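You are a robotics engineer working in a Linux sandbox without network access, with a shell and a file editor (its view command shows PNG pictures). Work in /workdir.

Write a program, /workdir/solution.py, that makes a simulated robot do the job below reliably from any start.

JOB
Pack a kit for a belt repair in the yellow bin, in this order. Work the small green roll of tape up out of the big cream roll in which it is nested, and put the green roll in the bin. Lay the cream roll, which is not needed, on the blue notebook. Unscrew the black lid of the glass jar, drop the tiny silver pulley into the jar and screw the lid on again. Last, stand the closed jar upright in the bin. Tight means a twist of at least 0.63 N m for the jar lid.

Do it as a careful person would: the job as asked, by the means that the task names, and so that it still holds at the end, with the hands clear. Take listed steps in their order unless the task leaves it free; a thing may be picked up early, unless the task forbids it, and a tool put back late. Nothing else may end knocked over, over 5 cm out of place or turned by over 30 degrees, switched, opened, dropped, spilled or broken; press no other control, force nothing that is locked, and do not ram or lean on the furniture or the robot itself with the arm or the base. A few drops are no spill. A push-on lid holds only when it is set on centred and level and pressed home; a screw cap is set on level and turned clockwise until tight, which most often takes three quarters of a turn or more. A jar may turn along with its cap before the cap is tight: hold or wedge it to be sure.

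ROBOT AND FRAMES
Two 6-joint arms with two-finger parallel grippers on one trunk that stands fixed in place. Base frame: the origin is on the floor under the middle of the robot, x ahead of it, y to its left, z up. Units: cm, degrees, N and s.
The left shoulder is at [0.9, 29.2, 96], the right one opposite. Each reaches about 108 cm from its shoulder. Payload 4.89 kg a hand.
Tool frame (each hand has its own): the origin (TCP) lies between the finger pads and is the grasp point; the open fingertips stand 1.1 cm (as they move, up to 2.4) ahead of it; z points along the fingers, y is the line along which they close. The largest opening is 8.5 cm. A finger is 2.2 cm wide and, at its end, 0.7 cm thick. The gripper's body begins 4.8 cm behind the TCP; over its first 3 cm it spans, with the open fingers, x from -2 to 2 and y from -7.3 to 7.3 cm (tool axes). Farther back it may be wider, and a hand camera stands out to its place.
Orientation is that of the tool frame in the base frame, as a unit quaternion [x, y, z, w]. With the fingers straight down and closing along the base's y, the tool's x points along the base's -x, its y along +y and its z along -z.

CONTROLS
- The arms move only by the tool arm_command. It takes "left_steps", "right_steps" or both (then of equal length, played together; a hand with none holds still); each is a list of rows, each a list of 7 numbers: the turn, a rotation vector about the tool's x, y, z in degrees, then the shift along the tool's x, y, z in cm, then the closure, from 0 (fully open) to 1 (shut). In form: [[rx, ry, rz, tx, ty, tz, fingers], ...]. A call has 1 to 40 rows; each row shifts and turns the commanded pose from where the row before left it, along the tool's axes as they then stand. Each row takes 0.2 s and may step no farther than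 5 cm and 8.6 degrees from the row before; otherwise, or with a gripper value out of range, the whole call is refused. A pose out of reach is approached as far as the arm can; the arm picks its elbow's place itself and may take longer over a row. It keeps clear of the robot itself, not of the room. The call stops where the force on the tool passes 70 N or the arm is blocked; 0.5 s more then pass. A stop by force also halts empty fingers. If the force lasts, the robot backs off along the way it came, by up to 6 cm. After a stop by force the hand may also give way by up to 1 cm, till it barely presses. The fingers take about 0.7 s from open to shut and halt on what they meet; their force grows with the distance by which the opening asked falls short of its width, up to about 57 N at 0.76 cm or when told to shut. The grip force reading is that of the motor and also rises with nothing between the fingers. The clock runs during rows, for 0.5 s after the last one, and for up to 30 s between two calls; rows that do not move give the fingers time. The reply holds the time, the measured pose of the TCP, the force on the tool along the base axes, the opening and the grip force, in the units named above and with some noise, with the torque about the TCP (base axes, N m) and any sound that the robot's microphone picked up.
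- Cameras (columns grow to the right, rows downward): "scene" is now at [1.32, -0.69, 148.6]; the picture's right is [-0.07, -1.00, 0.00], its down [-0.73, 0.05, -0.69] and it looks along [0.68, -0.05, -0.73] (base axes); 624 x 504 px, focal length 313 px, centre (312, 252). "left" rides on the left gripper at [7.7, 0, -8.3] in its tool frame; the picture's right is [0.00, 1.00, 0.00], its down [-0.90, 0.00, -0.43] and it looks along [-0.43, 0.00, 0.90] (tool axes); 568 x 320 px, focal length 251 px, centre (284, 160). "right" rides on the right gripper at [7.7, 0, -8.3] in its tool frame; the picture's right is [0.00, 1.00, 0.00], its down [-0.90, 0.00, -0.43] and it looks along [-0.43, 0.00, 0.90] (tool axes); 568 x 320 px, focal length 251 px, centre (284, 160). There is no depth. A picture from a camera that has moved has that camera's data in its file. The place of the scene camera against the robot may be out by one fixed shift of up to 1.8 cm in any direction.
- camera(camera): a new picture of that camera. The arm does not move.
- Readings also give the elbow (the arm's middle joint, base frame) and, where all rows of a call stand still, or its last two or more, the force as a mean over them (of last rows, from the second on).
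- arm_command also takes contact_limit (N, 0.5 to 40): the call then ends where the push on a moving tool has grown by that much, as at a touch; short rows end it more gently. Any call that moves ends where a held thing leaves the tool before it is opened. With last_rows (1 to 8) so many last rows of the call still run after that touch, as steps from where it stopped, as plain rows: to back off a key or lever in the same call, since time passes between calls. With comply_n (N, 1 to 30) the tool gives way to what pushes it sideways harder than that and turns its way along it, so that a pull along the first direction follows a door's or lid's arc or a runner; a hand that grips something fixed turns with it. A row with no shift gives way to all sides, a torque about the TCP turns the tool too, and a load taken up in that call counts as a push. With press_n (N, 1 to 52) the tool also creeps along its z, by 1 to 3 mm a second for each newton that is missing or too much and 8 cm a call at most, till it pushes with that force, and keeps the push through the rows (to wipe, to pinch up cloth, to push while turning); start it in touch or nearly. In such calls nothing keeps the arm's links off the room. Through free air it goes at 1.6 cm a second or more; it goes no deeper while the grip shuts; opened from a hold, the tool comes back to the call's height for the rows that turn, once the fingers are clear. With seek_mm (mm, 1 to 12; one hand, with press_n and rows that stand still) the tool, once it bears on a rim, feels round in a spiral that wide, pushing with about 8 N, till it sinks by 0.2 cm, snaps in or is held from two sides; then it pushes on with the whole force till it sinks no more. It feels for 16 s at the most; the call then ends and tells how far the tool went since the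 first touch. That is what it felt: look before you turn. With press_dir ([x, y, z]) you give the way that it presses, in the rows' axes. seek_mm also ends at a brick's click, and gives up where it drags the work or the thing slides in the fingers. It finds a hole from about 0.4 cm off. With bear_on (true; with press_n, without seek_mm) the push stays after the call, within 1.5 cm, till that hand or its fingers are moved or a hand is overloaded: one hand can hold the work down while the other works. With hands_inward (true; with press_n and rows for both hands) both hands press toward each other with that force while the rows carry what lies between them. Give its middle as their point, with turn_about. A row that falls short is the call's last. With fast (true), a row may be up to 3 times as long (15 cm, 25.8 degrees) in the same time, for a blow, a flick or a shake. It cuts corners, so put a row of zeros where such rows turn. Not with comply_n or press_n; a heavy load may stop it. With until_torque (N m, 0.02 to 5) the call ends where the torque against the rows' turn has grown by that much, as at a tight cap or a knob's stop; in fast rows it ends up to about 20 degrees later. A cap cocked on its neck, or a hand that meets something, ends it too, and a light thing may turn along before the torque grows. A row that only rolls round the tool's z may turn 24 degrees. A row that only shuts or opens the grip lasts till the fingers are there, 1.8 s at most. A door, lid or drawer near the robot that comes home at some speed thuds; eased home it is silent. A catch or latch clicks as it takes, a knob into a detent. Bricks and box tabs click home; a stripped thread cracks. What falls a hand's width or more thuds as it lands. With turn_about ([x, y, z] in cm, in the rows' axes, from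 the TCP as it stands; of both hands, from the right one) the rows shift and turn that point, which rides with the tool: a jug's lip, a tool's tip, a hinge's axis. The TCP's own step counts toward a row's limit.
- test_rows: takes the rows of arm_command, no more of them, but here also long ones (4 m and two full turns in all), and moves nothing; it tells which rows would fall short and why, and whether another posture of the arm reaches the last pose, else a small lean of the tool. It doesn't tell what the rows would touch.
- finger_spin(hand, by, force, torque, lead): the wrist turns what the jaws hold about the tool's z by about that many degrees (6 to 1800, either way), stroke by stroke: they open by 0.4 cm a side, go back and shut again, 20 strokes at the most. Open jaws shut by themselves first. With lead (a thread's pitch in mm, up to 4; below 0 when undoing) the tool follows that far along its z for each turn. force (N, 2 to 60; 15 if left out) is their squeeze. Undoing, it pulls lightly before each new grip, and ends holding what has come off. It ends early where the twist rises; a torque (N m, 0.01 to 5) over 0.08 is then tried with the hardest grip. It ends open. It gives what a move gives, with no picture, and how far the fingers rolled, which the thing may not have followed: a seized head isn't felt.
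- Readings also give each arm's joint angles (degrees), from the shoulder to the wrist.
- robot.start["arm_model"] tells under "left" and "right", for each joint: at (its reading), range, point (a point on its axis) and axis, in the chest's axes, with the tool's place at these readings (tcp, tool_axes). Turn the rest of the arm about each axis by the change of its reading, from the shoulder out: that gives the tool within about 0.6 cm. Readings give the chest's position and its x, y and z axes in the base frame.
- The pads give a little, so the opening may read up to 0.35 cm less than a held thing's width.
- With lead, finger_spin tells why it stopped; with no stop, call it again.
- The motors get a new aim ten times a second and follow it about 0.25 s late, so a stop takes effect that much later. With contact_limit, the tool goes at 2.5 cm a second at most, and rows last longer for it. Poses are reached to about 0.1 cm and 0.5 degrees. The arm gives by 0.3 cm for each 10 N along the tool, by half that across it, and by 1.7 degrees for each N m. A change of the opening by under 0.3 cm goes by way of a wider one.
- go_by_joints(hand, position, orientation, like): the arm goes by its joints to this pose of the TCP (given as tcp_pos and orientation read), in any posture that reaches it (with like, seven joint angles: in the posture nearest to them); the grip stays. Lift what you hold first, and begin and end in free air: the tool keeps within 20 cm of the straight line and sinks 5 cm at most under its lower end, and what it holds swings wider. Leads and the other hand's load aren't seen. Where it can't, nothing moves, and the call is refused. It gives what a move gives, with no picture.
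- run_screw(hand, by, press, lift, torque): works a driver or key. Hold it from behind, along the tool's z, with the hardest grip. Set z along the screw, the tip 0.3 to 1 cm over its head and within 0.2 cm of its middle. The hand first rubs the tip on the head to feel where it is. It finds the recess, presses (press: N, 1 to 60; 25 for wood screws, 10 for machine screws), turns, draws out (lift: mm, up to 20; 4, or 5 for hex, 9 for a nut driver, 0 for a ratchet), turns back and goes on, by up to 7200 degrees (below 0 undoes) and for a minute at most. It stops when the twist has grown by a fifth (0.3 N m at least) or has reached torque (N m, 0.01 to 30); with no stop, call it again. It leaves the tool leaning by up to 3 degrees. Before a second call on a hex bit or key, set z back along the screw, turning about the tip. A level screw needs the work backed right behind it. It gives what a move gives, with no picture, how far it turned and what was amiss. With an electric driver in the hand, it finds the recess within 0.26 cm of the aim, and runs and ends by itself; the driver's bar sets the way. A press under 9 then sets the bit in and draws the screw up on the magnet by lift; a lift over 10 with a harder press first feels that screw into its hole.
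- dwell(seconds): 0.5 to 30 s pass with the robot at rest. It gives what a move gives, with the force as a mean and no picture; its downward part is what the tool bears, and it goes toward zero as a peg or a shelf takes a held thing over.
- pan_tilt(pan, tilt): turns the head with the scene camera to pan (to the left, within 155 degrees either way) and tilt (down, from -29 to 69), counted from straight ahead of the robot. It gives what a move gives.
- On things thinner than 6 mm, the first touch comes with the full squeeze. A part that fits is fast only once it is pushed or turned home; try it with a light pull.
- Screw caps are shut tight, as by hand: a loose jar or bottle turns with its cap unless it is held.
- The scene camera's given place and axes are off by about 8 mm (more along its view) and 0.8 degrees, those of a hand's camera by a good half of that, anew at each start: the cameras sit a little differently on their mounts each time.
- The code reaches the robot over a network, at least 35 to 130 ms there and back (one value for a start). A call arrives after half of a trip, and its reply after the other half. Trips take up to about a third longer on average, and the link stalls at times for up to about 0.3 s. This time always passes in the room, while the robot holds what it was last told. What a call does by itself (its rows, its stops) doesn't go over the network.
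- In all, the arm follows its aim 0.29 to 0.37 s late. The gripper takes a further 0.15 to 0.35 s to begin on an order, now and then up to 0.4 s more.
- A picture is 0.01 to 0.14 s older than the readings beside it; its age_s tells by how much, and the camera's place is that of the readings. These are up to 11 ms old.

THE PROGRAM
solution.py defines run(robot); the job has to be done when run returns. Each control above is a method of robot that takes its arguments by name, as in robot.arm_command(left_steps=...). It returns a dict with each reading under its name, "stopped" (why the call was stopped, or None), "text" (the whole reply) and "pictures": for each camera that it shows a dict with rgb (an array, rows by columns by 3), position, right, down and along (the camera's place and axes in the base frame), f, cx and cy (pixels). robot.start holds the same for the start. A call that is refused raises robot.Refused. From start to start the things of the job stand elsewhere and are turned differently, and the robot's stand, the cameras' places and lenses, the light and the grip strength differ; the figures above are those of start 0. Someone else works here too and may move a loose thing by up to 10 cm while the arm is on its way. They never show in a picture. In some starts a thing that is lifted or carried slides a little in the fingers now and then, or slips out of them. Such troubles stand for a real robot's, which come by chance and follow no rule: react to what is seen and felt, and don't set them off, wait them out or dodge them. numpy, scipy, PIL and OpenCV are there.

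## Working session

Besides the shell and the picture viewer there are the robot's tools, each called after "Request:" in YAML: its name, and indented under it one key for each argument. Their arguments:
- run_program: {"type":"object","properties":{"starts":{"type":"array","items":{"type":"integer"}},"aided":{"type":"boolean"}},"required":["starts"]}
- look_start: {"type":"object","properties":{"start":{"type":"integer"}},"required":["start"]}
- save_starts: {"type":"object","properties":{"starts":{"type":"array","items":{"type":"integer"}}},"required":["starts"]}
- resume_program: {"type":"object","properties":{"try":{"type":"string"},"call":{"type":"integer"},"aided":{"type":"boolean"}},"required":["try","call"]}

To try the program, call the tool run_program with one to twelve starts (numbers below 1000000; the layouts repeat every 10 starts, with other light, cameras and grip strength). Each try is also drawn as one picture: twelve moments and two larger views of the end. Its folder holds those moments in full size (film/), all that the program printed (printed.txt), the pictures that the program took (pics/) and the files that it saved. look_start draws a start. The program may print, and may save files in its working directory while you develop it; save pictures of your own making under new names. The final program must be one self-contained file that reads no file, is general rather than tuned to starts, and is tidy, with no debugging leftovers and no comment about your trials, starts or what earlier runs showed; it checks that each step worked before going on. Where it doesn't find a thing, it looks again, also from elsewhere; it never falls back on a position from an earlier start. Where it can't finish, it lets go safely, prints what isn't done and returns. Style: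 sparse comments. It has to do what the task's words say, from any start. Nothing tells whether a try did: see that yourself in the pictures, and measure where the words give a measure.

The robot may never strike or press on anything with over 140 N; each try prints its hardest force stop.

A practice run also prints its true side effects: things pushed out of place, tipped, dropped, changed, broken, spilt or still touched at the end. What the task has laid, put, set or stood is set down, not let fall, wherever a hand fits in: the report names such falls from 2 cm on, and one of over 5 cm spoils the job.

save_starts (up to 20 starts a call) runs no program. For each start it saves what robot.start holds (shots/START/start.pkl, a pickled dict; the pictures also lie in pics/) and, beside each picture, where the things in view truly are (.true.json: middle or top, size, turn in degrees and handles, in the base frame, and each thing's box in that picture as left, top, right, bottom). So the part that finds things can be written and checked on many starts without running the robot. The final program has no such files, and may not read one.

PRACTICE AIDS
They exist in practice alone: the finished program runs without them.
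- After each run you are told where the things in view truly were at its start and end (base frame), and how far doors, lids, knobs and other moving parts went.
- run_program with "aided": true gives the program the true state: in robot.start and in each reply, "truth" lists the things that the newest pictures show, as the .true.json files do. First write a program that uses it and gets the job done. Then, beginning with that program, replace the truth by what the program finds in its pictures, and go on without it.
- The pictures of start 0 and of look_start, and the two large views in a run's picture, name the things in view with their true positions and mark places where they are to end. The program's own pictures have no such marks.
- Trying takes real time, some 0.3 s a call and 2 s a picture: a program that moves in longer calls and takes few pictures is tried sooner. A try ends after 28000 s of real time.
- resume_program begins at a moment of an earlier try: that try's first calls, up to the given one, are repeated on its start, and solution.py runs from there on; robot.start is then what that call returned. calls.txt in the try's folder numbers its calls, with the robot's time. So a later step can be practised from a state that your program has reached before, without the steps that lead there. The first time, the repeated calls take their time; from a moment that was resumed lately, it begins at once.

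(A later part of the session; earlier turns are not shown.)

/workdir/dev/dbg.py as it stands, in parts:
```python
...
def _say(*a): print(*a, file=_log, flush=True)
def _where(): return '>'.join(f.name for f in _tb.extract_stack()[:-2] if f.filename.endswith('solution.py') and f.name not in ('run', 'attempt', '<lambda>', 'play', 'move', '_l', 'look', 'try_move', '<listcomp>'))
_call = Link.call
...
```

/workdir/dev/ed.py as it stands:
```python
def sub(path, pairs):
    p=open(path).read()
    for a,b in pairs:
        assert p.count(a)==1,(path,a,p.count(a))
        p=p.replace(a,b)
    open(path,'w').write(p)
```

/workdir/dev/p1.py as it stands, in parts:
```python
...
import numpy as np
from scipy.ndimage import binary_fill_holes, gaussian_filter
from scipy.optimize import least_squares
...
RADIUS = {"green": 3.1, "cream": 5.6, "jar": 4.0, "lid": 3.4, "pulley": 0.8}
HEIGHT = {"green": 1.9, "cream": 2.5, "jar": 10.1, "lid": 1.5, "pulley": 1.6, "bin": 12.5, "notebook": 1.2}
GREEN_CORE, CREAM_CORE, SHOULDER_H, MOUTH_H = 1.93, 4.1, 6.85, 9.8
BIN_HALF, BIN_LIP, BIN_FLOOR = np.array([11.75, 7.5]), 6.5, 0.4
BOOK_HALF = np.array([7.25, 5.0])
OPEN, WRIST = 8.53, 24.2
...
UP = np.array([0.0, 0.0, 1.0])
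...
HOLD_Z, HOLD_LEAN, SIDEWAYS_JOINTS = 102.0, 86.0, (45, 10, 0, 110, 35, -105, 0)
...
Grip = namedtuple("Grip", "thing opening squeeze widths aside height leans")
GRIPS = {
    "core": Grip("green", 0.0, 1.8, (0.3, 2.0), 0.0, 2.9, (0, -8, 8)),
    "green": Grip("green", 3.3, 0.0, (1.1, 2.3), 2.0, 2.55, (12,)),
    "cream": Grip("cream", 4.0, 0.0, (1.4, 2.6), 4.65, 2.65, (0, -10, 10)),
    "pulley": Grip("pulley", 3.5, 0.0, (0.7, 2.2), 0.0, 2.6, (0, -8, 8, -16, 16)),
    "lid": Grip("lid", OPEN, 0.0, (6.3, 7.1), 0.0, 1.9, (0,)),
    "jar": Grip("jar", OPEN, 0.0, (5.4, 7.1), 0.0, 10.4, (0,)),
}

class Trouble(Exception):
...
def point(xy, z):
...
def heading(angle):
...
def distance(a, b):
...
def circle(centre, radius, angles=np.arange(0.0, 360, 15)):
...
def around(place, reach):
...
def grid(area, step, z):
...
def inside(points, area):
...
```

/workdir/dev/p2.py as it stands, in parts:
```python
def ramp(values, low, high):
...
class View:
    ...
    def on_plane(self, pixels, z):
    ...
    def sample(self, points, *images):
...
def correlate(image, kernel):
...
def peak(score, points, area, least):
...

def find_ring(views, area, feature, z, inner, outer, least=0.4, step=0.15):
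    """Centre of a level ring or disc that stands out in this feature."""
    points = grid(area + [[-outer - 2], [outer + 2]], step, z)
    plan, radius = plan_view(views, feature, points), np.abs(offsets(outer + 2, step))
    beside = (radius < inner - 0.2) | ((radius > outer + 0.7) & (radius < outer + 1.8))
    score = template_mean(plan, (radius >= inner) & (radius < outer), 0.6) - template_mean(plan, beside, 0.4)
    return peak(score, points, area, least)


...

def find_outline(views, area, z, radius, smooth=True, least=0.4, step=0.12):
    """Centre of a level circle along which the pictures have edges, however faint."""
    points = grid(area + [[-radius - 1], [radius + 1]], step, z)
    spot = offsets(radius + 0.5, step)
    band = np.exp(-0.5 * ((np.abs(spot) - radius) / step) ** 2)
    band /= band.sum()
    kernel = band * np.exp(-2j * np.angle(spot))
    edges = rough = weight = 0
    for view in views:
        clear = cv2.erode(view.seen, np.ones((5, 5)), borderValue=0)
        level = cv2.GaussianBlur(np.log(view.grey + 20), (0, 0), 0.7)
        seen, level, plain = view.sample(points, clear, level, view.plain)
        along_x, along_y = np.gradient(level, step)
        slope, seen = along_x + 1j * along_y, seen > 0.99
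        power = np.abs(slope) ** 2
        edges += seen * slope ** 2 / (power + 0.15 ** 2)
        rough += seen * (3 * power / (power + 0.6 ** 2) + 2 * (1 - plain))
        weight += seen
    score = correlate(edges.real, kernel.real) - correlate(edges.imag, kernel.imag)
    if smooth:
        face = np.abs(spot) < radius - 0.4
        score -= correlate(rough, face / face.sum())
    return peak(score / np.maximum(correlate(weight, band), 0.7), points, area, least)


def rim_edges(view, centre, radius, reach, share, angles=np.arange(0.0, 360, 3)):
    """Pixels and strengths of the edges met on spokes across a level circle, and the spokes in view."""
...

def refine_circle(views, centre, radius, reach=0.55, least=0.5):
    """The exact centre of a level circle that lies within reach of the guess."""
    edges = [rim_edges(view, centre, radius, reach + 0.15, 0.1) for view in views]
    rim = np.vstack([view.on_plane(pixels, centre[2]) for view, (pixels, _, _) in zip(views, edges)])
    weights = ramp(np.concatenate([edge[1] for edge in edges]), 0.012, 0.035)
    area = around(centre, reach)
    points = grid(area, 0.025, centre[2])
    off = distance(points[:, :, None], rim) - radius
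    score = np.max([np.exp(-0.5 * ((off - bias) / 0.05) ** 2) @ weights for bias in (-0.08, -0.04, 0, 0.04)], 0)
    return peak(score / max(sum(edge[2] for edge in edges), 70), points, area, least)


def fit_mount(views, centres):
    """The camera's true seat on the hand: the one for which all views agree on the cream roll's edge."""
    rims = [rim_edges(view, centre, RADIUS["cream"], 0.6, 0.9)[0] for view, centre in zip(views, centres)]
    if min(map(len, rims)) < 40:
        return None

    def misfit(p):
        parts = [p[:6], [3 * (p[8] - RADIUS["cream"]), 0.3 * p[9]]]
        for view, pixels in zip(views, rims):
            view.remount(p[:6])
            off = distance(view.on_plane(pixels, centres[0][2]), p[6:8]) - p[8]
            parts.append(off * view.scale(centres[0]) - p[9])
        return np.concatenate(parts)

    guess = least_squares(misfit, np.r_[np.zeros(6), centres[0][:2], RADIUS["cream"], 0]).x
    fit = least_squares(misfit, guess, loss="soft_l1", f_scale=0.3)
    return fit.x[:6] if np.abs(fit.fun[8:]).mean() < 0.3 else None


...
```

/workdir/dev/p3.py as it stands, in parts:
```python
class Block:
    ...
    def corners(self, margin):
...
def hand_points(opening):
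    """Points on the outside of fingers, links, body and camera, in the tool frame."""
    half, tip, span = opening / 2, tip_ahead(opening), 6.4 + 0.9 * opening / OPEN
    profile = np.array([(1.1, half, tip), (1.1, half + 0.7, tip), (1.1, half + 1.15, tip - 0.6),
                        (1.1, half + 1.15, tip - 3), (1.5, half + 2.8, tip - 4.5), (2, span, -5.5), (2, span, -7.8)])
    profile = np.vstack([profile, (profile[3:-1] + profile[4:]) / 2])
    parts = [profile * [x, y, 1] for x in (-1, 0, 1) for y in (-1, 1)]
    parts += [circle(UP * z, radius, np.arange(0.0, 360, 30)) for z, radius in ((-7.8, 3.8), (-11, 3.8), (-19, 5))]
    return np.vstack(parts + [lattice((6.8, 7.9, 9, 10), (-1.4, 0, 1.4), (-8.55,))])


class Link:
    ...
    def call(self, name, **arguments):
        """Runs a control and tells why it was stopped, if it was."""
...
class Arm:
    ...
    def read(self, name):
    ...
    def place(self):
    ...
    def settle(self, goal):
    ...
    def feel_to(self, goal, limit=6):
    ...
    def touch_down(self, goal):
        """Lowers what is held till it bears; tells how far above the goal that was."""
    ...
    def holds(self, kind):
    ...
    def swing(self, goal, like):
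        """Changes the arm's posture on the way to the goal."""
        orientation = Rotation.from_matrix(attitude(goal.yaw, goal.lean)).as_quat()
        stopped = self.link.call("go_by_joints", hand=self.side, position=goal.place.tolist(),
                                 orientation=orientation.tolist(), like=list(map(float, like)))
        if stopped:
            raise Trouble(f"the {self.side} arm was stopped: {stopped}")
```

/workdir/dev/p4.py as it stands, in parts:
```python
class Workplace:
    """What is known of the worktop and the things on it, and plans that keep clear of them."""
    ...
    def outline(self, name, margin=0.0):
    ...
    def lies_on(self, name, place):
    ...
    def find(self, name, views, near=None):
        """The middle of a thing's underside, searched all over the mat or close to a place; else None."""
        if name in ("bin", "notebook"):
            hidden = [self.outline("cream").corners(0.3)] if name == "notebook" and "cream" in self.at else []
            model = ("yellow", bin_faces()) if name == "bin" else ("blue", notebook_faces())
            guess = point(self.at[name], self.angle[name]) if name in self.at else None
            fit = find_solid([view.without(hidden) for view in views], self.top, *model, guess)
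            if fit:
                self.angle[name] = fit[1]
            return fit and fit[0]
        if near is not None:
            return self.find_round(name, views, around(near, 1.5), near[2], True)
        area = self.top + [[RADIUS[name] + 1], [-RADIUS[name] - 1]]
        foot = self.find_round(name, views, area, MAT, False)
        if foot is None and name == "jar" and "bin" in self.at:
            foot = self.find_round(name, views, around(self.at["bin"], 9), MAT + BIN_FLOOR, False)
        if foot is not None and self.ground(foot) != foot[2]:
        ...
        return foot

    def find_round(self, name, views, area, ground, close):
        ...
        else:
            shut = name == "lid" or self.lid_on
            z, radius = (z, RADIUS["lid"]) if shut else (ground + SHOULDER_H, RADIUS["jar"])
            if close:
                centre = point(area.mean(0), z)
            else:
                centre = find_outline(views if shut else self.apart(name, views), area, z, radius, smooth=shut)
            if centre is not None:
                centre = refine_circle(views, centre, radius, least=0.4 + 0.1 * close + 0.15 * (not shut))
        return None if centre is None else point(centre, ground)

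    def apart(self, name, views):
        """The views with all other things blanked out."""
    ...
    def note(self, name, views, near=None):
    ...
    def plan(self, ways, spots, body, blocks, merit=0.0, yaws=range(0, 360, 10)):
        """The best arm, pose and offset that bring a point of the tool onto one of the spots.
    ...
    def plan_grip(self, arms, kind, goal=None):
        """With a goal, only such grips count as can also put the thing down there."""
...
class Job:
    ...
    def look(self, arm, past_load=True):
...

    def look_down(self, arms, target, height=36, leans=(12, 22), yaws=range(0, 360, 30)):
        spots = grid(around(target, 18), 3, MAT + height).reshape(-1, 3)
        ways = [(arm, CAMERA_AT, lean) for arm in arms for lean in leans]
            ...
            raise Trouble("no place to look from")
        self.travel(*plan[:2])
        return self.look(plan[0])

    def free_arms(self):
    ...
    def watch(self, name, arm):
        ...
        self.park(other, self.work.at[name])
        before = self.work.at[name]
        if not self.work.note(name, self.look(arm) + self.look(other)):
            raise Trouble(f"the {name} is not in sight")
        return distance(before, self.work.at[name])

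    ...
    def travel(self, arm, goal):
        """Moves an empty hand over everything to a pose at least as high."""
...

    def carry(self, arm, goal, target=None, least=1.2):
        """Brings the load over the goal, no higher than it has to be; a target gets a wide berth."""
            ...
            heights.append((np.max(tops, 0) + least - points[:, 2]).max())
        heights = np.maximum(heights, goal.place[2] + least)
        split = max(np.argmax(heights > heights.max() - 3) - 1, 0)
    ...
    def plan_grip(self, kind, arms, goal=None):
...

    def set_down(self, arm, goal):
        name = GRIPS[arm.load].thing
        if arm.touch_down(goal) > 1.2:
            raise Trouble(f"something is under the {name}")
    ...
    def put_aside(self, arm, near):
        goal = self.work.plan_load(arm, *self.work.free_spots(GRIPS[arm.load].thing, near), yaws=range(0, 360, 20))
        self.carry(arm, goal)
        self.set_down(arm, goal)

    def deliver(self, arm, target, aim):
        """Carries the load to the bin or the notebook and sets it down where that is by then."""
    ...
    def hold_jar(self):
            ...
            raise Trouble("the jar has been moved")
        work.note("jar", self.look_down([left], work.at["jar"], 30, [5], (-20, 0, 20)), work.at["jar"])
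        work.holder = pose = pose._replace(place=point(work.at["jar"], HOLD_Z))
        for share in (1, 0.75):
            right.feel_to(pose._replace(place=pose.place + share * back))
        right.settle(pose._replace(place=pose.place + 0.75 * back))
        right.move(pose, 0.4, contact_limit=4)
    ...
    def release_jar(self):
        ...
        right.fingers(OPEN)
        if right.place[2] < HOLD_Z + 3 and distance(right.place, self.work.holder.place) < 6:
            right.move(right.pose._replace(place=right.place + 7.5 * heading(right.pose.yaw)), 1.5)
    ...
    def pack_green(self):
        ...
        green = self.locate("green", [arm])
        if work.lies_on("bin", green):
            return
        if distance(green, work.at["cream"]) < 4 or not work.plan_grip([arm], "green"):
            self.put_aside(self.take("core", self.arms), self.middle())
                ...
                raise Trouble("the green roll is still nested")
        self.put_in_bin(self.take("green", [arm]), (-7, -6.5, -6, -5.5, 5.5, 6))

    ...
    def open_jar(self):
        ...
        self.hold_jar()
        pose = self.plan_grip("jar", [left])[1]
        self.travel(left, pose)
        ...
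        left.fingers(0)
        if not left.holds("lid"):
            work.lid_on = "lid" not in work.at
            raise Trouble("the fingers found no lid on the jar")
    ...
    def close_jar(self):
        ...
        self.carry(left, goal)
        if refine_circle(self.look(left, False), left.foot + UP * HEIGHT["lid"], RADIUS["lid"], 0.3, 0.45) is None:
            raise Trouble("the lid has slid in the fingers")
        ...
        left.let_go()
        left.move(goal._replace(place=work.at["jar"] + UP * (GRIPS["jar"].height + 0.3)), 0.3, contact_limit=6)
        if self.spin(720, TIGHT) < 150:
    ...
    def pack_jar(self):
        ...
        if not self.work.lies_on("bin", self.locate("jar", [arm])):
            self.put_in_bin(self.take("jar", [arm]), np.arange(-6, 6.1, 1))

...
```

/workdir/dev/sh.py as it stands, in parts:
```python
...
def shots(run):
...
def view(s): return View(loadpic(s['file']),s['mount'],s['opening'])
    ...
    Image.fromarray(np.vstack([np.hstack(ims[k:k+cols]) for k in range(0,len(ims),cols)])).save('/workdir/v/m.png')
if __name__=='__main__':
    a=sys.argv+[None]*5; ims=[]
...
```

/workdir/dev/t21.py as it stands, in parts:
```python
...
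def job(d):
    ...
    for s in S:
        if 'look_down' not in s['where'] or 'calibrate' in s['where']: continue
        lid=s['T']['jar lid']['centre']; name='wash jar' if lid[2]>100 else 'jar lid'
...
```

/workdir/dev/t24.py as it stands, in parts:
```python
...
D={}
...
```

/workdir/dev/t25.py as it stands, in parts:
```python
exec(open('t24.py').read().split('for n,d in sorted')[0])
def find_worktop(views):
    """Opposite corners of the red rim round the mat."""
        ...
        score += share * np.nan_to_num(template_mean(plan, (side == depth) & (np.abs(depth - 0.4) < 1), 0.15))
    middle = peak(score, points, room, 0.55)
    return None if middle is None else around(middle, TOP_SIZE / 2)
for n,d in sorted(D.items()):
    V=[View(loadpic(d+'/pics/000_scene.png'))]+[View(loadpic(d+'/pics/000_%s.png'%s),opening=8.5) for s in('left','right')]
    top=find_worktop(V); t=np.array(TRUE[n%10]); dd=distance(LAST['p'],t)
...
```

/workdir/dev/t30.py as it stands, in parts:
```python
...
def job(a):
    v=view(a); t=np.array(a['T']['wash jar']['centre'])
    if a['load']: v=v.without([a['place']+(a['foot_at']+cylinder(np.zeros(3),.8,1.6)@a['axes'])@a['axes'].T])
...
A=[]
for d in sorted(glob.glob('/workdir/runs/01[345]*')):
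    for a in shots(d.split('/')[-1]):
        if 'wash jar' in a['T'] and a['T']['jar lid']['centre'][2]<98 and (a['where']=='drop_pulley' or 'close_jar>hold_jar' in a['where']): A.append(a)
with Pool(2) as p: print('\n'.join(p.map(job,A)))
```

```bash
cd /workdir/dev; mkdir -p old; cp p1.py p2.py p3.py p4.py old/; cat > /tmp/e.py <<'E'
from ed import sub
sub('p1.py',[
("from scipy.ndimage import binary_fill_holes, gaussian_filter","from scipy.ndimage import binary_fill_holes, gaussian_filter, maximum_filter"),
("GREEN_CORE, CREAM_CORE, SHOULDER_H, MOUTH_H = 1.93, 4.1, 6.85, 9.8\n",
 "GREEN_CORE, CREAM_CORE, MOUTH_H = 1.93, 4.1, 9.8\n"
 "RINGS = {\"lid\": [(3.4, 1.5)], \"shut jar\": [(3.4, 10.1)], \"open jar\": [(4.0, 6.8), (3.35, 8.2)]}\n"),
('''    "jar": Grip("jar", OPEN, 0.0, (5.4, 7.1), 0.0, 10.4, (0,)),
''','''    "cap": Grip("jar", OPEN, 0.0, (6.3, 7.1), 0.0, 10.4, (0,)),
    "jar": Grip("jar", OPEN, 0.0, (6.3, 8.15), 0.0, 6.1, (0,)),
'''),
])
s=open('p2.py').read()
a,b=s.index('def find_worktop'),s.index('def find_ring(')
t=open('t25.py').read(); new=t[t.index('def find_worktop'):t.index('for n,d in sorted(D.items()):\n    V')].replace('room, 0.55)','room, 0.5)')
s=s[:a]+new+'\n\n'+s[b:]
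open('p2.py','w').write(s)
sub('p2.py',[
('''def find_outline(views, area, z, radius, smooth=True, least=0.4, step=0.12):
    """Centre of a level circle along which the pictures have edges, however faint."""''',
'''def outline_peaks(views, area, z, radius, smooth, step=0.12):
    """Scores and centres of the level circles that best follow the pictures' edges, however faint."""'''),
('''    return peak(score / np.maximum(correlate(weight, band), 0.7), points, area, least)
''','''    score = inside(points, area) * score / np.maximum(correlate(weight, band), 0.7)
    tops = (score == maximum_filter(score, 15)) & (score > 0.2)
    return sorted(zip(score[tops], points[tops]), key=lambda top: -top[0])[:4]
'''),
])
s=open('p2.py').read()
a,b=s.index('def refine_circle'),s.index('def fit_mount')
s=s[:a]+'''def fit_rings(views, foot, rings, reach=0.55):
    """Score and exact foot of a round thing near the guess; rings are its edges' radii and heights."""
    points, score = grid(around(foot, reach), 0.025, foot[2]), 0
    for radius, height in rings:
        centre = foot + UP * height
        edges = [rim_edges(view, centre, radius, reach + 0.15, 0.1) for view in views]
        rim = np.vstack([view.on_plane(pixels, centre[2]) for view, (pixels, _, _) in zip(views, edges)])
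        weights = ramp(np.concatenate([edge[1] for edge in edges]), 0.012, 0.035)
        off = distance(points[:, :, None], rim) - radius
        votes = np.max([np.exp(-0.5 * ((off - bias) / 0.05) ** 2) @ weights for bias in (-0.08, -0.04, 0, 0.04)], 0)
        score += votes / max(sum(edge[2] for edge in edges), 70) / len(rings)
    return score.max(), points.reshape(-1, 3)[score.argmax()]


def find_rings(views, area, ground, rings, smooth):
    (radius, height), best = rings[0], (0.9, None)
    for rough, centre in outline_peaks(views, area, ground + height, radius, smooth):
        score, foot = fit_rings(views, point(centre, ground), rings)
        if rough + score > best[0]:
            best = rough + score, foot
    return best[1]


'''+s[b:]
open('p2.py','w').write(s)
sub('p3.py',[
("((-7.8, 3.8), (-11, 3.8), (-19, 5))","((-7.8, 3.8), (-10, 5.2), (-19, 5.2))"),
('''        stopped = self.link.call("go_by_joints", hand=self.side, position=goal.place.tolist(),
                                 orientation=orientation.tolist(), like=list(map(float, like)))
        if stopped:
            raise Trouble(f"the {self.side} arm was stopped: {stopped}")
''','''        for shift in ([0, 0, 0], [0, 0, 2], [0, -2, 1], [1, -4, 3]):
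            try:
                stopped = self.link.call("go_by_joints", hand=self.side, position=(goal.place + shift).tolist(),
                                         orientation=orientation.tolist(), like=list(map(float, like)))
                break
            except Trouble as refusal:
                stopped = refusal
        if stopped:
            raise Trouble(f"the {self.side} arm did not swing round: {stopped}")
'''),
])
sub('p4.py',[
('''            hidden = [self.outline("cream").corners(0.3)] if name == "notebook" and "cream" in self.at else []
''','''            covers = [other for other in ("cream", "jar", "bin") if other in self.at and name == "notebook"]
            hidden = [self.outline(other).corners(0.3) for other in covers]
'''),
("area = self.top + [[RADIUS[name] + 1], [-RADIUS[name] - 1]]","area = self.top + [[RADIUS[name]], [-RADIUS[name]]]"),
('''            shut = name == "lid" or self.lid_on
            z, radius = (z, RADIUS["lid"]) if shut else (ground + SHOULDER_H, RADIUS["jar"])
            if close:
                centre = point(area.mean(0), z)
            else:
                centre = find_outline(views if shut else self.apart(name, views), area, z, radius, smooth=shut)
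            if centre is not None:
                centre = refine_circle(views, centre, radius, least=0.4 + 0.1 * close + 0.15 * (not shut))
''','''            kind = "lid" if name == "lid" else "shut jar" if self.lid_on else "open jar"
            if close:
                score, foot = fit_rings(views, point(area.mean(0), ground), RINGS[kind])
                return foot if score > 0.54 else None
            views = views if kind == "shut jar" else self.apart(name, views)
            centre = find_rings(views, area, ground, RINGS[kind], smooth=kind != "open jar")
'''),
('''        before = self.work.at[name]
        if not self.work.note(name, self.look(arm) + self.look(other)):
''','''        before, own = self.work.at[name], self.look(arm)
        if not (self.work.note(name, own + self.look(other)) or self.work.note(name, own)):
'''),
("def carry(self, arm, goal, target=None, least=1.2):","def carry(self, arm, goal, target=None, least=2.5):"),
("heights = np.maximum(heights, goal.place[2] + least)","heights = np.maximum(heights, goal.place[2] + 1.2)"),
('''    def set_down(self, arm, goal):
        name = GRIPS[arm.load].thing
        if arm.touch_down(goal) > 1.2:''','''    def set_down(self, arm, goal, slack=1.6):
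        name = GRIPS[arm.load].thing
        if arm.touch_down(goal) > slack:'''),
('''        self.carry(arm, goal)
        self.set_down(arm, goal)

    def deliver''','''        self.carry(arm, goal)
        self.set_down(arm, goal, 3.5)

    def deliver'''),
('''        work.note("jar", self.look_down([left], work.at["jar"], 30, [5], (-20, 0, 20)), work.at["jar"])
        work.holder = pose = pose._replace(place=point(work.at["jar"], HOLD_Z))
        for share in (1, 0.75):
            right.feel_to(pose._replace(place=pose.place + share * back))
        right.settle(''','''        self.travel(*self.viewpoint([left], work.at["jar"], 30, [5], (-20, 0, 20)))
        work.holder = pose._replace(place=point(work.at["jar"], HOLD_Z))
        right.feel_to(pose._replace(place=work.holder.place + back))
        if not work.note("jar", self.look(left), work.at["jar"]):
            raise Trouble("the jar has been moved")
        work.holder = pose = pose._replace(place=point(work.at["jar"], HOLD_Z))
        right.feel_to(pose._replace(place=pose.place + 0.75 * back))
        right.settle('''),
('''    def look_down(self, arms, target, height=36, leans=(12, 22), yaws=range(0, 360, 30)):
''','''    def viewpoint(self, arms, target, height=36, leans=(12, 22), yaws=range(0, 360, 30)):
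'''),
('''        self.travel(*plan[:2])
        return self.look(plan[0])
''','''        return plan[:2]

    def look_down(self, arms, target, *how, **options):
        arm, pose = self.viewpoint(arms, target, *how, **options)
        self.travel(arm, pose)
        return self.look(arm)
'''),
('if right.place[2] < HOLD_Z + 3 and distance(right.place, self.work.holder.place) < 6:','if right.place[2] < HOLD_Z + 3 and distance(right.place, self.work.holder.place) < 6.5:'),
('''        if work.lies_on("bin", green):
            return
        if distance(green''','''        if work.lies_on("bin", green) and abs((green - work.at["bin"]) @ heading(work.angle["bin"])) > 5.3:
            return
        if distance(green'''),
("(-7, -6.5, -6, -5.5, 5.5, 6))","(-7, -6.5, -6, 6))"),
('pose = self.plan_grip("jar", [left])[1]','pose = self.plan_grip("cap", [left])[1]'),
('''        if not left.holds("lid"):
            work.lid_on = ''','''        if not left.holds("cap"):
            work.lid_on = '''),
('''        if refine_circle(self.look(left, False), left.foot + UP * HEIGHT["lid"], RADIUS["lid"], 0.3, 0.45) is None:''',
 '''        if fit_rings(self.look(left, False), left.foot, RINGS["lid"], 0.3)[0] < 0.45:'''),
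('UP * (GRIPS["jar"].height + 0.3)','UP * (GRIPS["cap"].height + 0.3)'),
("np.arange(-6, 6.1, 1))","np.arange(-5, 5.1, 0.5))"),
])
E
python3 /tmp/e.py 2>&1 || PYTHONPATH=. python3 /tmp/e.py; sed -i "s/'look', 'try_move'/'look', 'try_move', 'viewpoint'/" dbg.py; ./build.sh; grep -n "refine_circle\|find_outline\|SHOULDER_H" p?.py
```

```text
Traceback (most recent call last):
  File "/tmp/e.py", line 1, in <module>
    from ed import sub
ModuleNotFoundError: No module named 'ed'
1269 ../solution.py
```

```bash
cd /workdir/dev; cat > t31.py <<'E'
exec(open('sh.py').read().split('if __name__')[0])
from multiprocessing import Pool
import collections
_fit=fit_rings; _op=outline_peaks; LOG=[]
def outline_peaks(*a):
    r=_op(*a); LOG.append([x[0] for x in r]); return r
def fit_rings(*a):
    r=_fit(*a); LOG.append(r); return r
def job(d):
    run=d.split('/')[-1]; out=[]
    S=[s for s in shots(run) if 'wash jar' in s['T'] and s['top'] is not None and 'look_down' in s['where'] and 'calibrate' not in s['where']]
    for s in S:
        T=s['T']; 
        if T['wash jar']['tilt'] or T['wash jar']['centre'][2]>101.6: continue
        W=Workplace(s['top']); W.at=dict(s['at']); W.angle=dict(s['angle']); W.lid_on=T['jar lid']['centre'][2]>100; v=view(s)
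        for name in ['jar']+['lid']*(not W.lid_on):
            if name=='jar' and not W.lid_on and 'close_jar>hold_jar' not in s['where']: continue
            t=np.array(T['wash jar' if name=='jar' else 'jar lid']['centre']); c=point(t,t[2]+(5.2 if name=='jar' else .75))
            vis=v.sample(circle(c,3.6)[None],v.seen)[0].mean(); LOG.clear(); f=W.find(name,[v])
            sc=sorted([(round(float(a+b[0]),2),round(float(distance(b[1],t)),1)) for a,b in zip(LOG[0],LOG[1:])])[::-1][:2]
            out.append((name+' '+str(W.lid_on),'none' if f is None else 'ok' if distance(f,t)<.5 else 'FALSE',vis>.85,run,s['n'],s['where'][-40:-10],sc))
    return out
with Pool(2) as p: R=sum(p.map(job,sorted(glob.glob('/workdir/runs/01[345]*'))),[])
print(sorted(collections.Counter(r[:3] for r in R).items()))
for r in R:
    if r[1]=='FALSE' or (r[1]=='none' and r[2]) or (r[0]=='jar False'): print(*r)
E
time python3 t31.py
```

```text
[(('jar False', 'none', np.False_), 2), (('jar False', 'none', np.True_), 1), (('jar False', 'ok', np.False_), 1), (('jar False', 'ok', np.True_), 11), (('jar True', 'none', np.False_), 118), (('jar True', 'none', np.True_), 1), (('jar True', 'ok', np.False_), 22), (('jar True', 'ok', np.True_), 112), (('lid False', 'none', np.False_), 2), (('lid False', 'ok', np.False_), 8), (('lid False', 'ok', np.True_), 57)]
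jar False ok True 013_start32 174 close_jar>hold_jar>locate [(1.53, 0.0), (0.57, 23.8)]
jar False ok False 013_start32 176 close_jar>hold_jar>locate [(1.08, 0.2), (1.04, 1.5)]
jar False none True 013_start32 180 close_jar>hold_jar>locate [(0.89, 0.1), (0.67, 1.9)]
jar False none False 013_start32 184 close_jar>hold_jar>locate [(0.87, 0.2), (0.68, 3.6)]
jar False none False 013_start32 188 close_jar>hold_jar>locate [(0.85, 0.2), (0.64, 4.0)]
jar False ok True 014_start32 152 close_jar>hold_jar>locate [(1.56, 0.1), (0.5, 23.1)]
jar False ok True 014_start32 159 close_jar>hold_jar>locate [(1.58, 0.0), (0.53, 23.6)]
jar False ok True 014_start32 161 close_jar>hold_jar [(1.68, 0.1), (0.61, 33.5)]
jar True none True 015_start36 29 take_stock [(0.86, 0.2), (0.56, 16.5)]
jar False ok True 015_start36 159 close_jar>hold_jar>locate [(1.64, 0.1), (0.62, 1.6)]
jar False ok True 015_start36 167 close_jar>hold_jar>locate [(1.65, 0.0), (0.57, 32.9)]
jar False ok True 015_start36 174 close_jar>hold_jar>locate [(1.67, 0.0), (0.6, 1.7)]
jar False ok True 015_start36 176 close_jar>hold_jar [(1.73, 0.0), (0.52, 21.8)]
jar False ok True 015_start42 176 close_jar>hold_jar>locate [(1.61, 0.1), (0.59, 23.4)]
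jar False ok True 015_start42 183 close_jar>hold_jar>locate [(1.62, 0.1), (0.58, 23.4)]
jar False ok True 015_start42 185 close_jar>hold_jar [(1.68, 0.1), (0.54, 35.2)]
real	0m55.459s
user	1m34.614s
sys	0m6.498s
```

Request:
run_program:
  starts: [37,39,42,46,48,50]
  aided: true

```text
start 37: the program ran to its end; ended at 608 s after 228 calls; force stops 0; side effects: none; picture: runs/016_start37/film.png
truly, at the start (base frame, cm): insulating tape middle [52.0, -0.6, 96.9], turned 180.0 degrees; parts bin middle [60.5, -22.9, 102.2], turned 98.0 degrees; masking tape middle [52.0, -0.6, 97.2], turned 180.0 degrees; notebook middle [72.4, 2.3, 96.6], turned -148.0 degrees; wash jar middle [60.2, 19.2, 100.9], turned 15.0 degrees; belt pulley middle [49.1, 16.1, 96.8], turned -77.0 degrees; motor bin top [60.5, -22.9, 96.4], turned 98.0 degrees; jar lid middle [60.2, 19.2, 105.4], turned 15.0 degrees
truly, at the end (base frame, cm): insulating tape middle [67.8, -22.2, 97.3], turned 128.0 degrees; parts bin middle [60.5, -22.9, 102.2], turned 98.0 degrees; masking tape middle [72.3, 2.3, 98.4], turned 103.0 degrees; notebook middle [72.4, 2.3, 96.6], turned -148.0 degrees; wash jar middle [59.0, -23.1, 101.3], turned -127.0 degrees; belt pulley middle [59.1, -23.2, 97.6], turned -123.0 degrees; motor bin top [60.5, -22.9, 96.4], turned 98.0 degrees; jar lid middle [59.0, -23.1, 105.8], turned 138.0 degrees
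truly, parts that move: top tool chest drawer slides from 0 (shut) to 375 (open) mm: 0 at the start, 0 to 0 on the way, 0 at the end; second tool chest drawer slides from 0 (shut) to 375 (open) mm: 0 at the start, 0 to 0 on the way, 0 at the end; third tool chest drawer slides from 0 (shut) to 375 (open) mm: 0 at the start, 0 to 0 on the way, 0 at the end; fourth tool chest drawer slides from 0 (shut) to 375 (open) mm: 0 at the start, 0 to 0 on the way, 0 at the end
Trouble: the jar left the fingers
The kit is packed.

start 39: the program ran to its end; ended at 584 s after 210 calls; force stops 0; side effects: none; picture: runs/016_start39/film.png
truly, at the start (base frame, cm): insulating tape middle [65.3, 4.0, 96.9], turned -180.0 degrees; parts bin middle [71.3, -17.4, 102.2], turned -88.0 degrees; masking tape middle [64.6, 4.0, 97.2], turned 180.0 degrees; notebook middle [81.5, 5.0, 96.6], turned 180.0 degrees; wash jar middle [61.1, 26.9, 100.9], turned -134.0 degrees; belt pulley middle [51.0, 30.5, 96.8], turned -135.0 degrees; motor bin top [71.3, -17.4, 96.4], turned -88.0 degrees; jar lid middle [61.1, 26.9, 105.4], turned -134.0 degrees
truly, at the end (base frame, cm): insulating tape middle [64.1, -17.5, 97.3], turned -94.0 degrees; parts bin middle [71.3, -17.4, 102.2], turned -88.0 degrees; masking tape middle [80.9, 4.8, 98.4], turned -106.0 degrees; notebook middle [81.5, 5.0, 96.6], turned 180.0 degrees; wash jar middle [72.7, -17.4, 101.3], turned -87.0 degrees; belt pulley middle [72.6, -17.4, 97.6], turned -138.0 degrees; motor bin top [71.3, -17.4, 96.4], turned -88.0 degrees
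truly, parts that move: top tool chest drawer slides from 0 (shut) to 375 (open) mm: 0 at the start, 0 to 0 on the way, 0 at the end; second tool chest drawer slides from 0 (shut) to 375 (open) mm: 0 at the start, 0 to 0 on the way, 0 at the end; third tool chest drawer slides from 0 (shut) to 375 (open) mm: 0 at the start, 0 to 0 on the way, 0 at the end; fourth tool chest drawer slides from 0 (shut) to 375 (open) mm: 0 at the start, 0 to 0 on the way, 0 at the end
The kit is packed.

start 42: the program ran to its end; ended at 626 s after 223 calls; force stops 0; side effects: none; picture: runs/016_start42/film.png
truly, at the start (base frame, cm): insulating tape middle [48.5, -9.9, 96.9], turned -180.0 degrees; parts bin middle [57.0, -23.8, 102.2], turned -90.0 degrees; masking tape middle [53.7, -0.8, 97.2], turned -180.0 degrees; notebook middle [71.7, 8.8, 96.6], turned -163.0 degrees; wash jar middle [65.9, 28.0, 100.9], turned -73.0 degrees; belt pulley middle [42.0, -14.7, 96.8], turned 26.0 degrees; motor bin top [57.0, -23.8, 96.4], turned -90.0 degrees; jar lid middle [65.9, 28.0, 105.4], turned -73.0 degrees
truly, at the end (base frame, cm): insulating tape middle [49.7, -23.8, 97.3], turned 85.0 degrees; parts bin middle [57.0, -23.8, 102.2], turned -90.0 degrees; masking tape middle [71.9, 9.0, 98.4], turned 127.0 degrees; notebook middle [71.7, 8.8, 96.6], turned -163.0 degrees; wash jar middle [58.4, -23.9, 101.3], turned -83.0 degrees; belt pulley middle [58.4, -24.0, 97.6], turned 75.0 degrees; motor bin top [57.0, -23.8, 96.4], turned -90.0 degrees; jar lid middle [58.4, -23.9, 105.8], turned -164.0 degrees
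truly, parts that move: top tool chest drawer slides from 0 (shut) to 375 (open) mm: 0 at the start, 0 to 0 on the way, 0 at the end; second tool chest drawer slides from 0 (shut) to 375 (open) mm: 0 at the start, 0 to 0 on the way, 0 at the end; third tool chest drawer slides from 0 (shut) to 375 (open) mm: 0 at the start, 0 to 0 on the way, 0 at the end; fourth tool chest drawer slides from 0 (shut) to 375 (open) mm: 0 at the start, 0 to 0 on the way, 0 at the end
The kit is packed.

start 46: the program ran to its end; ended at 623 s after 225 calls; force stops 0; side effects: none; picture: runs/016_start46/film.png
truly, at the start (base frame, cm): insulating tape middle [58.7, 13.3, 96.9], turned -180.0 degrees; parts bin middle [67.4, -10.5, 102.2], turned 72.0 degrees; masking tape middle [50.0, 10.3, 97.2], turned -180.0 degrees; notebook middle [71.1, 14.7, 96.6], turned 173.0 degrees; wash jar middle [57.4, 28.3, 100.9], turned 32.0 degrees; belt pulley middle [46.9, 24.9, 96.8], turned -145.0 degrees; motor bin top [67.4, -10.5, 96.4], turned 72.0 degrees; jar lid middle [57.4, 28.3, 105.4], turned 32.0 degrees
truly, at the end (base frame, cm): insulating tape middle [74.2, -12.8, 97.3], turned 147.0 degrees; parts bin middle [67.4, -10.5, 102.2], turned 72.0 degrees; masking tape middle [70.8, 14.6, 98.4], turned 162.0 degrees; notebook middle [71.1, 14.7, 96.6], turned 173.0 degrees; wash jar middle [66.1, -10.1, 101.3], turned 19.0 degrees; belt pulley middle [66.2, -9.7, 97.6], turned 147.0 degrees
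truly, parts that move: top tool chest drawer slides from 0 (shut) to 375 (open) mm: 0 at the start, 0 to 0 on the way, 0 at the end; second tool chest drawer slides from 0 (shut) to 375 (open) mm: 0 at the start, 0 to 0 on the way, 0 at the end; third tool chest drawer slides from 0 (shut) to 375 (open) mm: 0 at the start, 0 to 0 on the way, 0 at the end; fourth tool chest drawer slides from 0 (shut) to 375 (open) mm: 0 at the start, 0 to 0 on the way, 0 at the end
Trouble: the fingers missed the green
The kit is packed.

start 48: the program ran to its end; ended at 526 s after 195 calls; force stops 0; side effects: none; picture: runs/016_start48/film.png
truly, at the start (base frame, cm): insulating tape middle [52.0, -14.8, 96.9], turned 179.0 degrees; parts bin middle [58.0, -28.6, 102.2], turned 101.0 degrees; masking tape middle [52.0, -5.9, 97.2], turned 180.0 degrees; notebook middle [71.9, 5.0, 96.6], turned 122.0 degrees; wash jar middle [60.0, 19.7, 100.9], turned 22.0 degrees; belt pulley middle [49.7, 7.1, 96.8], turned -75.0 degrees; motor bin top [58.0, -28.6, 96.4], turned 101.0 degrees; jar lid middle [60.0, 19.7, 105.4], turned 22.0 degrees
truly, at the end (base frame, cm): insulating tape middle [64.7, -27.2, 97.3], turned -119.0 degrees; parts bin middle [58.0, -28.6, 102.2], turned 101.0 degrees; masking tape middle [71.8, 5.0, 98.4], turned 126.0 degrees; notebook middle [71.9, 5.0, 96.6], turned 122.0 degrees; wash jar middle [56.5, -28.7, 101.3], turned -102.0 degrees; jar lid middle [56.5, -28.7, 105.8], turned 180.0 degrees
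truly, parts that move: top tool chest drawer slides from 0 (shut) to 375 (open) mm: 0 at the start, 0 to 0 on the way, 0 at the end; second tool chest drawer slides from 0 (shut) to 375 (open) mm: 0 at the start, 0 to 0 on the way, 0 at the end; third tool chest drawer slides from 0 (shut) to 375 (open) mm: 0 at the start, 0 to 0 on the way, 0 at the end; fourth tool chest drawer slides from 0 (shut) to 375 (open) mm: 0 at the start, 0 to 0 on the way, 0 at the end
The kit is packed.

start 50: the program ran to its end; ended at 539 s after 215 calls; force stops 0; side effects: jar tipped; motor bin was pushed out of place; jar/cap is still touched; picture: runs/016_start50/film.png
truly, at the start (base frame, cm): insulating tape middle [53.8, 8.0, 96.9], turned 180.0 degrees; parts bin middle [53.6, -18.5, 102.2], turned -128.0 degrees; masking tape middle [45.0, 5.0, 97.2], turned 180.0 degrees; notebook middle [72.2, 12.7, 96.6], turned -105.0 degrees; wash jar middle [44.8, 22.1, 100.9], turned -156.0 degrees; belt pulley middle [50.6, 13.0, 96.8], turned 81.0 degrees; motor bin top [53.6, -18.5, 96.4], turned -128.0 degrees; jar lid middle [44.8, 22.1, 105.4], turned -156.0 degrees
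truly, at the end (base frame, cm): insulating tape middle [44.2, -29.8, 97.3], turned -156.0 degrees; parts bin middle [51.5, -26.0, 102.2], turned -90.0 degrees; masking tape middle [72.2, 12.6, 98.4], turned -168.0 degrees; notebook middle [72.2, 12.7, 96.6], turned -105.0 degrees; wash jar middle [33.6, -30.5, 133.3], turned 175.0 degrees; belt pulley middle [34.9, -29.3, 129.1], turned -70.0 degrees; motor bin top [51.5, -26.0, 96.4], turned -90.0 degrees; jar lid middle [31.1, -33.5, 135.6], turned 118.0 degrees
truly, parts that move: top tool chest drawer slides from 0 (shut) to 375 (open) mm: 0 at the start, 0 to 0 on the way, 0 at the end; second tool chest drawer slides from 0 (shut) to 375 (open) mm: 0 at the start, 0 to 0 on the way, 0 at the end; third tool chest drawer slides from 0 (shut) to 375 (open) mm: 0 at the start, 0 to 0 on the way, 0 at the end; fourth tool chest drawer slides from 0 (shut) to 375 (open) mm: 0 at the start, 0 to 0 on the way, 0 at the end
Trouble: no way to put down the jar
Trouble: something is under the jar
Trouble: something is under the jar
Trouble: something is under the jar
Trouble: something is under the jar
Trouble: something is under the jar
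Trouble: something is under the jar
Trouble: something is under the jar
Trouble: something is under the jar
Trouble: something is under the jar
Not done: stand the jar in the bin
```

```bash
cd /workdir; grep -n "pack_jar>take>fingers" -A32 runs/016_start37/log.txt | head -48 | cut -c1-220; echo; sed -n '/pack_jar>locate/,$p' runs/016_start50/log.txt | head -48 | cut -c1-220
```

```text
276:200 536s pack_jar>take>fingers r [ 46.39   6.11 102.11] F [-0.4, 0.9, -0.6] w 7.95 g 51.2  
277-201 539s pack_jar>put_in_bin>deliver>carry>rise r [ 46.45   6.07 111.93] F [1.3, -0.2, -1.0] w 0.0 g 32.2 stopped in row 8 (right hand): the held thing left the tool 
278-TROUBLE the jar left the fingers
279-202 541s recover>withdraw>let_go>fingers r [ 46.34   6.09 111.92] F [0.5, -0.2, 0.7] w 8.52 g 0.0  
280-203 543s recover>withdraw>rise r [ 46.31   6.06 112.99] F [-0.1, 0.5, 0.1] w 8.52 g 0.1  
281-204 548s pack_jar>locate>look_down>travel r [ 63.6  -27.96 122.21] F [0.4, 0.4, 0.5] w 8.52 g 0.0  
282-205 pack_jar>locate>look_down PIC right
283-      find notebook  [72.21  2.19 96.  ] err [-0.19 -0.11] 
284-      find cream  None  [72.3, 2.3, 98.4]
285-      find jar  None  [46.2, 6.1, 100.9]
286-      find bin  [ 60.61 -22.98  96.  ] err [ 0.11 -0.08] 
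287-206 553s pack_jar>locate>look_down>travel r [ 49.31   1.01 122.39] F [0.2, -0.5, 0.8] w 8.52 g 0.1  
288-207 pack_jar>locate>look_down PIC right
289-      find bin  [ 60.49 -23.25  96.  ] err [-0.01 -0.35] 
290-      find notebook  [71.96  2.34 96.  ] err [-0.44  0.04] 
291-      find cream  [72.15  2.85 97.2 ] err [-0.15  0.55] 
292-      find jar  [46.18  6.3  96.  ] err [-0.02  0.2 ] 
293-208 558s pack_jar>take>travel r [ 46.2    6.24 112.93] F [0.0, 0.4, 0.1] w 8.52 g 0.1  
294-209 pack_jar>take PIC right
295-      find jar near [46.16  6.2  96.  ] err [-0.04  0.1 ] 
296-210 563s pack_jar>take>close_in>feel_to r [ 46.32   6.25 104.55] F [0.3, -0.4, -0.3] w 8.52 g 0.0  
297-211 565s pack_jar>take>close_in>settle r [ 46.07   6.16 104.69] F [-0.6, -0.9, -0.7] w 8.52 g 0.0  
298-212 566s pack_jar>take>close_in>settle r [ 46.17   6.27 104.57] F [-0.4, 0.1, 0.7] w 8.52 g 0.0  
299-213 570s pack_jar>take>close_in r [ 46.11   6.21 102.12] F [0.1, -0.2, 0.2] w 8.52 g 0.2  
300:214 572s pack_jar>take>fingers r [ 46.1    6.21 102.14] F [0.2, -0.1, 0.3] w 7.93 g 51.7  
301-215 575s pack_jar>put_in_bin>deliver>carry>rise r [ 46.1    6.19 117.07] F [1.0, 0.5, -1.9] w 7.93 g 50.9  
302-216 580s pack_jar>put_in_bin>deliver>carry r [ 59.14 -23.08 117.23] F [-0.8, -0.2, -1.0] w 7.9 g 49.0  
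303-217 582s pack_jar>put_in_bin>deliver>watch>park l [ 30.02  33.22 136.2 ] F [0.7, 0.1, 0.4] w 8.53 g 0.0  
304-218 pack_jar>put_in_bin>deliver>watch PIC right
305-219 pack_jar>put_in_bin>deliver>watch PIC left
306-      find bin  [ 60.59 -22.88  96.  ] err [0.09 0.02] 
307-220 584s pack_jar>put_in_bin>deliver>carry r [ 59.15 -23.15 117.21] F [-0.8, -0.6, -1.3] w 7.9 g 48.5  
308-221 591s pack_jar>put_in_bin>deliver>set_down>touch_down r [ 59.05 -23.13 103.49] F [-0.4, -0.2, -1.9] w 7.76 g 51.7  
309-222 594s pack_jar>put_in_bin>deliver>set_down>touch_down r [ 59.02 -23.12 102.72] F [0.4, -0.1, -2.0] w 7.76 g 51.7 stopped in row 11 (right hand): touch 
310-223 595s pack_jar>put_in_bin>deliver>set_down>withdraw>let_go>fingers r [ 59.12 -23.15 102.73] F [1.1, 0.0, 0.6] w 8.51 g 0.0  
311-224 598s pack_jar>put_in_bin>deliver>set_down>withdraw>rise r [ 59.09 -23.13 112.97] F [0.7, 0.1, 0.1] w 8.51 g 0.1  
312-225 601s pack_jar>put_in_bin>locate>look_down>travel r [ 64.03 -26.08 122.41] F [-0.5, 0.9, 0.2] w 8.51 g 0.1  
313-226 pack_jar>put_in_bin>locate>look_down PIC right
314-      find bin  [ 60.61 -22.98  96.  ] err [ 0.11 -0.08] 
315-      find notebook  [72.34  2.28 96.  ] err [-0.06 -0.02] 
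316-      find cream  [72.15  2.4  97.2 ] err [-0.15  0.1 ] 
317-      find jar  [ 58.95 -23.1   96.4 ] err [-0.05 -0.  ] 
318-227 606s stand_clear>park r [ 31.23 -34.47 136.18] F [-0.5, 0.9, 0.3] w 8.51 g 0.0  
319-228 608s stand_clear>park r [ 31.36 -34.5  136.09] F [0.0, -0.2, 0.0] w 8.51 g 0.1  

164 444s pack_jar>locate>look_down>travel r [ 30.82 -27.93 136.17] F [-0.2, 0.7, 0.9] w 8.55 g 0.0  
165 450s pack_jar>locate>look_down>travel r [ 44.68  16.22 122.15] F [0.4, 0.1, -0.5] w 8.55 g 0.1  
166 pack_jar>locate>look_down PIC right
      find bin  [ 53.5 -19.   96. ] err [-0.1 -0.5] 
      find notebook  [71.6  12.48 96.  ] err [-0.6  -0.22] 
      find cream  [71.55 12.75 97.2 ] err [-0.65  0.15] 
      find jar  [44.65 21.9  96.  ] err [0.05 0.  ] 
167 455s pack_jar>take>travel r [ 44.86  21.8  113.18] F [0.2, 1.1, -0.5] w 8.55 g 0.0  
168 pack_jar>take PIC right
      find jar near [44.53 21.83 96.  ] err [-0.07 -0.07] 
169 460s pack_jar>take>close_in>feel_to r [ 44.43  21.9  104.59] F [0.5, 0.5, 0.5] w 8.55 g 0.1  
170 462s pack_jar>take>close_in>settle r [ 44.6   21.78 104.5 ] F [0.1, 0.7, 0.6] w 8.55 g 0.0  
171 463s pack_jar>take>close_in>settle r [ 44.56  22.   104.56] F [0.3, -0.2, 0.0] w 8.55 g 0.1  
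172 465s pack_jar>take>close_in>settle r [ 44.53  21.91 104.59] F [-0.9, -0.7, 0.0] w 8.55 g 0.1  
173 468s pack_jar>take>close_in r [ 44.55  21.63 102.12] F [0.1, -0.2, 0.6] w 8.55 g 0.0  
174 470s pack_jar>take>fingers r [ 44.55  21.65 102.16] F [0.4, 0.4, 0.1] w 7.87 g 53.6  
175 474s pack_jar>put_in_bin>deliver>carry>rise r [ 44.44  21.7  106.16] F [0.3, -0.4, -0.3] w 6.73 g 51.7  
176 476s pack_jar>put_in_bin>deliver>carry r [ 46.8   12.82 106.19] F [0.4, 0.7, 0.9] w 6.73 g 52.0  
177 479s pack_jar>put_in_bin>deliver>carry>rise r [ 46.76  12.75 117.04] F [0.7, -0.6, -2.4] w 6.73 g 52.3  
178 483s pack_jar>put_in_bin>deliver>carry r [ 54.68 -18.99 117.62] F [-2.8, 13.1, 9.2] w 6.73 g 52.4  
179 485s pack_jar>put_in_bin>deliver>watch>park l [ 29.87  33.19 136.18] F [0.1, 0.2, 0.4] w 8.54 g 0.2  
180 pack_jar>put_in_bin>deliver>watch PIC right
181 pack_jar>put_in_bin>deliver>watch PIC left
      find bin  [ 53.34 -30.93  96.  ] err [ 1.94 -1.43] !!! 
182 489s pack_jar>put_in_bin>deliver>carry r [ 49.87 -27.96 117.56] F [2.1, 5.3, 3.9] w 6.73 g 52.7  
183 490s pack_jar>put_in_bin>deliver>watch>park l [ 29.38  33.06 136.29] F [0.3, 0.4, -1.3] w 8.54 g 0.2  
184 pack_jar>put_in_bin>deliver>watch PIC right
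185 pack_jar>put_in_bin>deliver>watch PIC left
      find bin  [ 51.57 -32.79  96.  ] err [ 0.17 -0.89] 
TROUBLE no way to put down the jar
186 recover PIC right
      find bin  [ 50.87 -32.81  96.  ] err [-0.53 -0.91] !!! 
      find notebook  None  [72.2, 12.7, 96.6]
      find cream  None  [72.2, 12.6, 98.4]
187 496s recover>put_aside>carry r [ 58.28 -14.12 117.17] F [0.4, 0.4, -1.6] w 6.73 g 52.6  
188 500s recover>put_aside>set_down>touch_down r [ 58.44 -14.16 109.66] F [0.5, -0.3, -2.0] w 6.73 g 53.2 stopped in row 10 (right hand): touch 
TROUBLE something is under the jar
189 recover PIC right
      find bin  [ 51.34 -25.96  96.  ] err [-0.26 -0.06] 
      find notebook  [71.76 11.95 96.  ] err [-0.44 -0.75] 
      find cream  None  [72.2, 12.6, 98.4]
190 503s recover>put_aside>carry r [ 58.23 -13.85 109.61] F [0.4, -0.6, -1.8] w 6.73 g 52.7  
191 504s recover>put_aside>set_down>touch_down r [ 58.14 -13.91 108.64] F [1.2, 0.0, -3.5] w 6.73 g 52.5 stopped in row 3 (right hand): touch 
TROUBLE something is under the jar
192 recover PIC right
      find bin  [ 51.22 -26.02  96.  ] err [-0.38 -0.02] 
      find notebook  [71.67 11.97 96.  ] err [-0.53 -0.73] 
      find cream  None  [72.2, 12.6, 98.4]
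```

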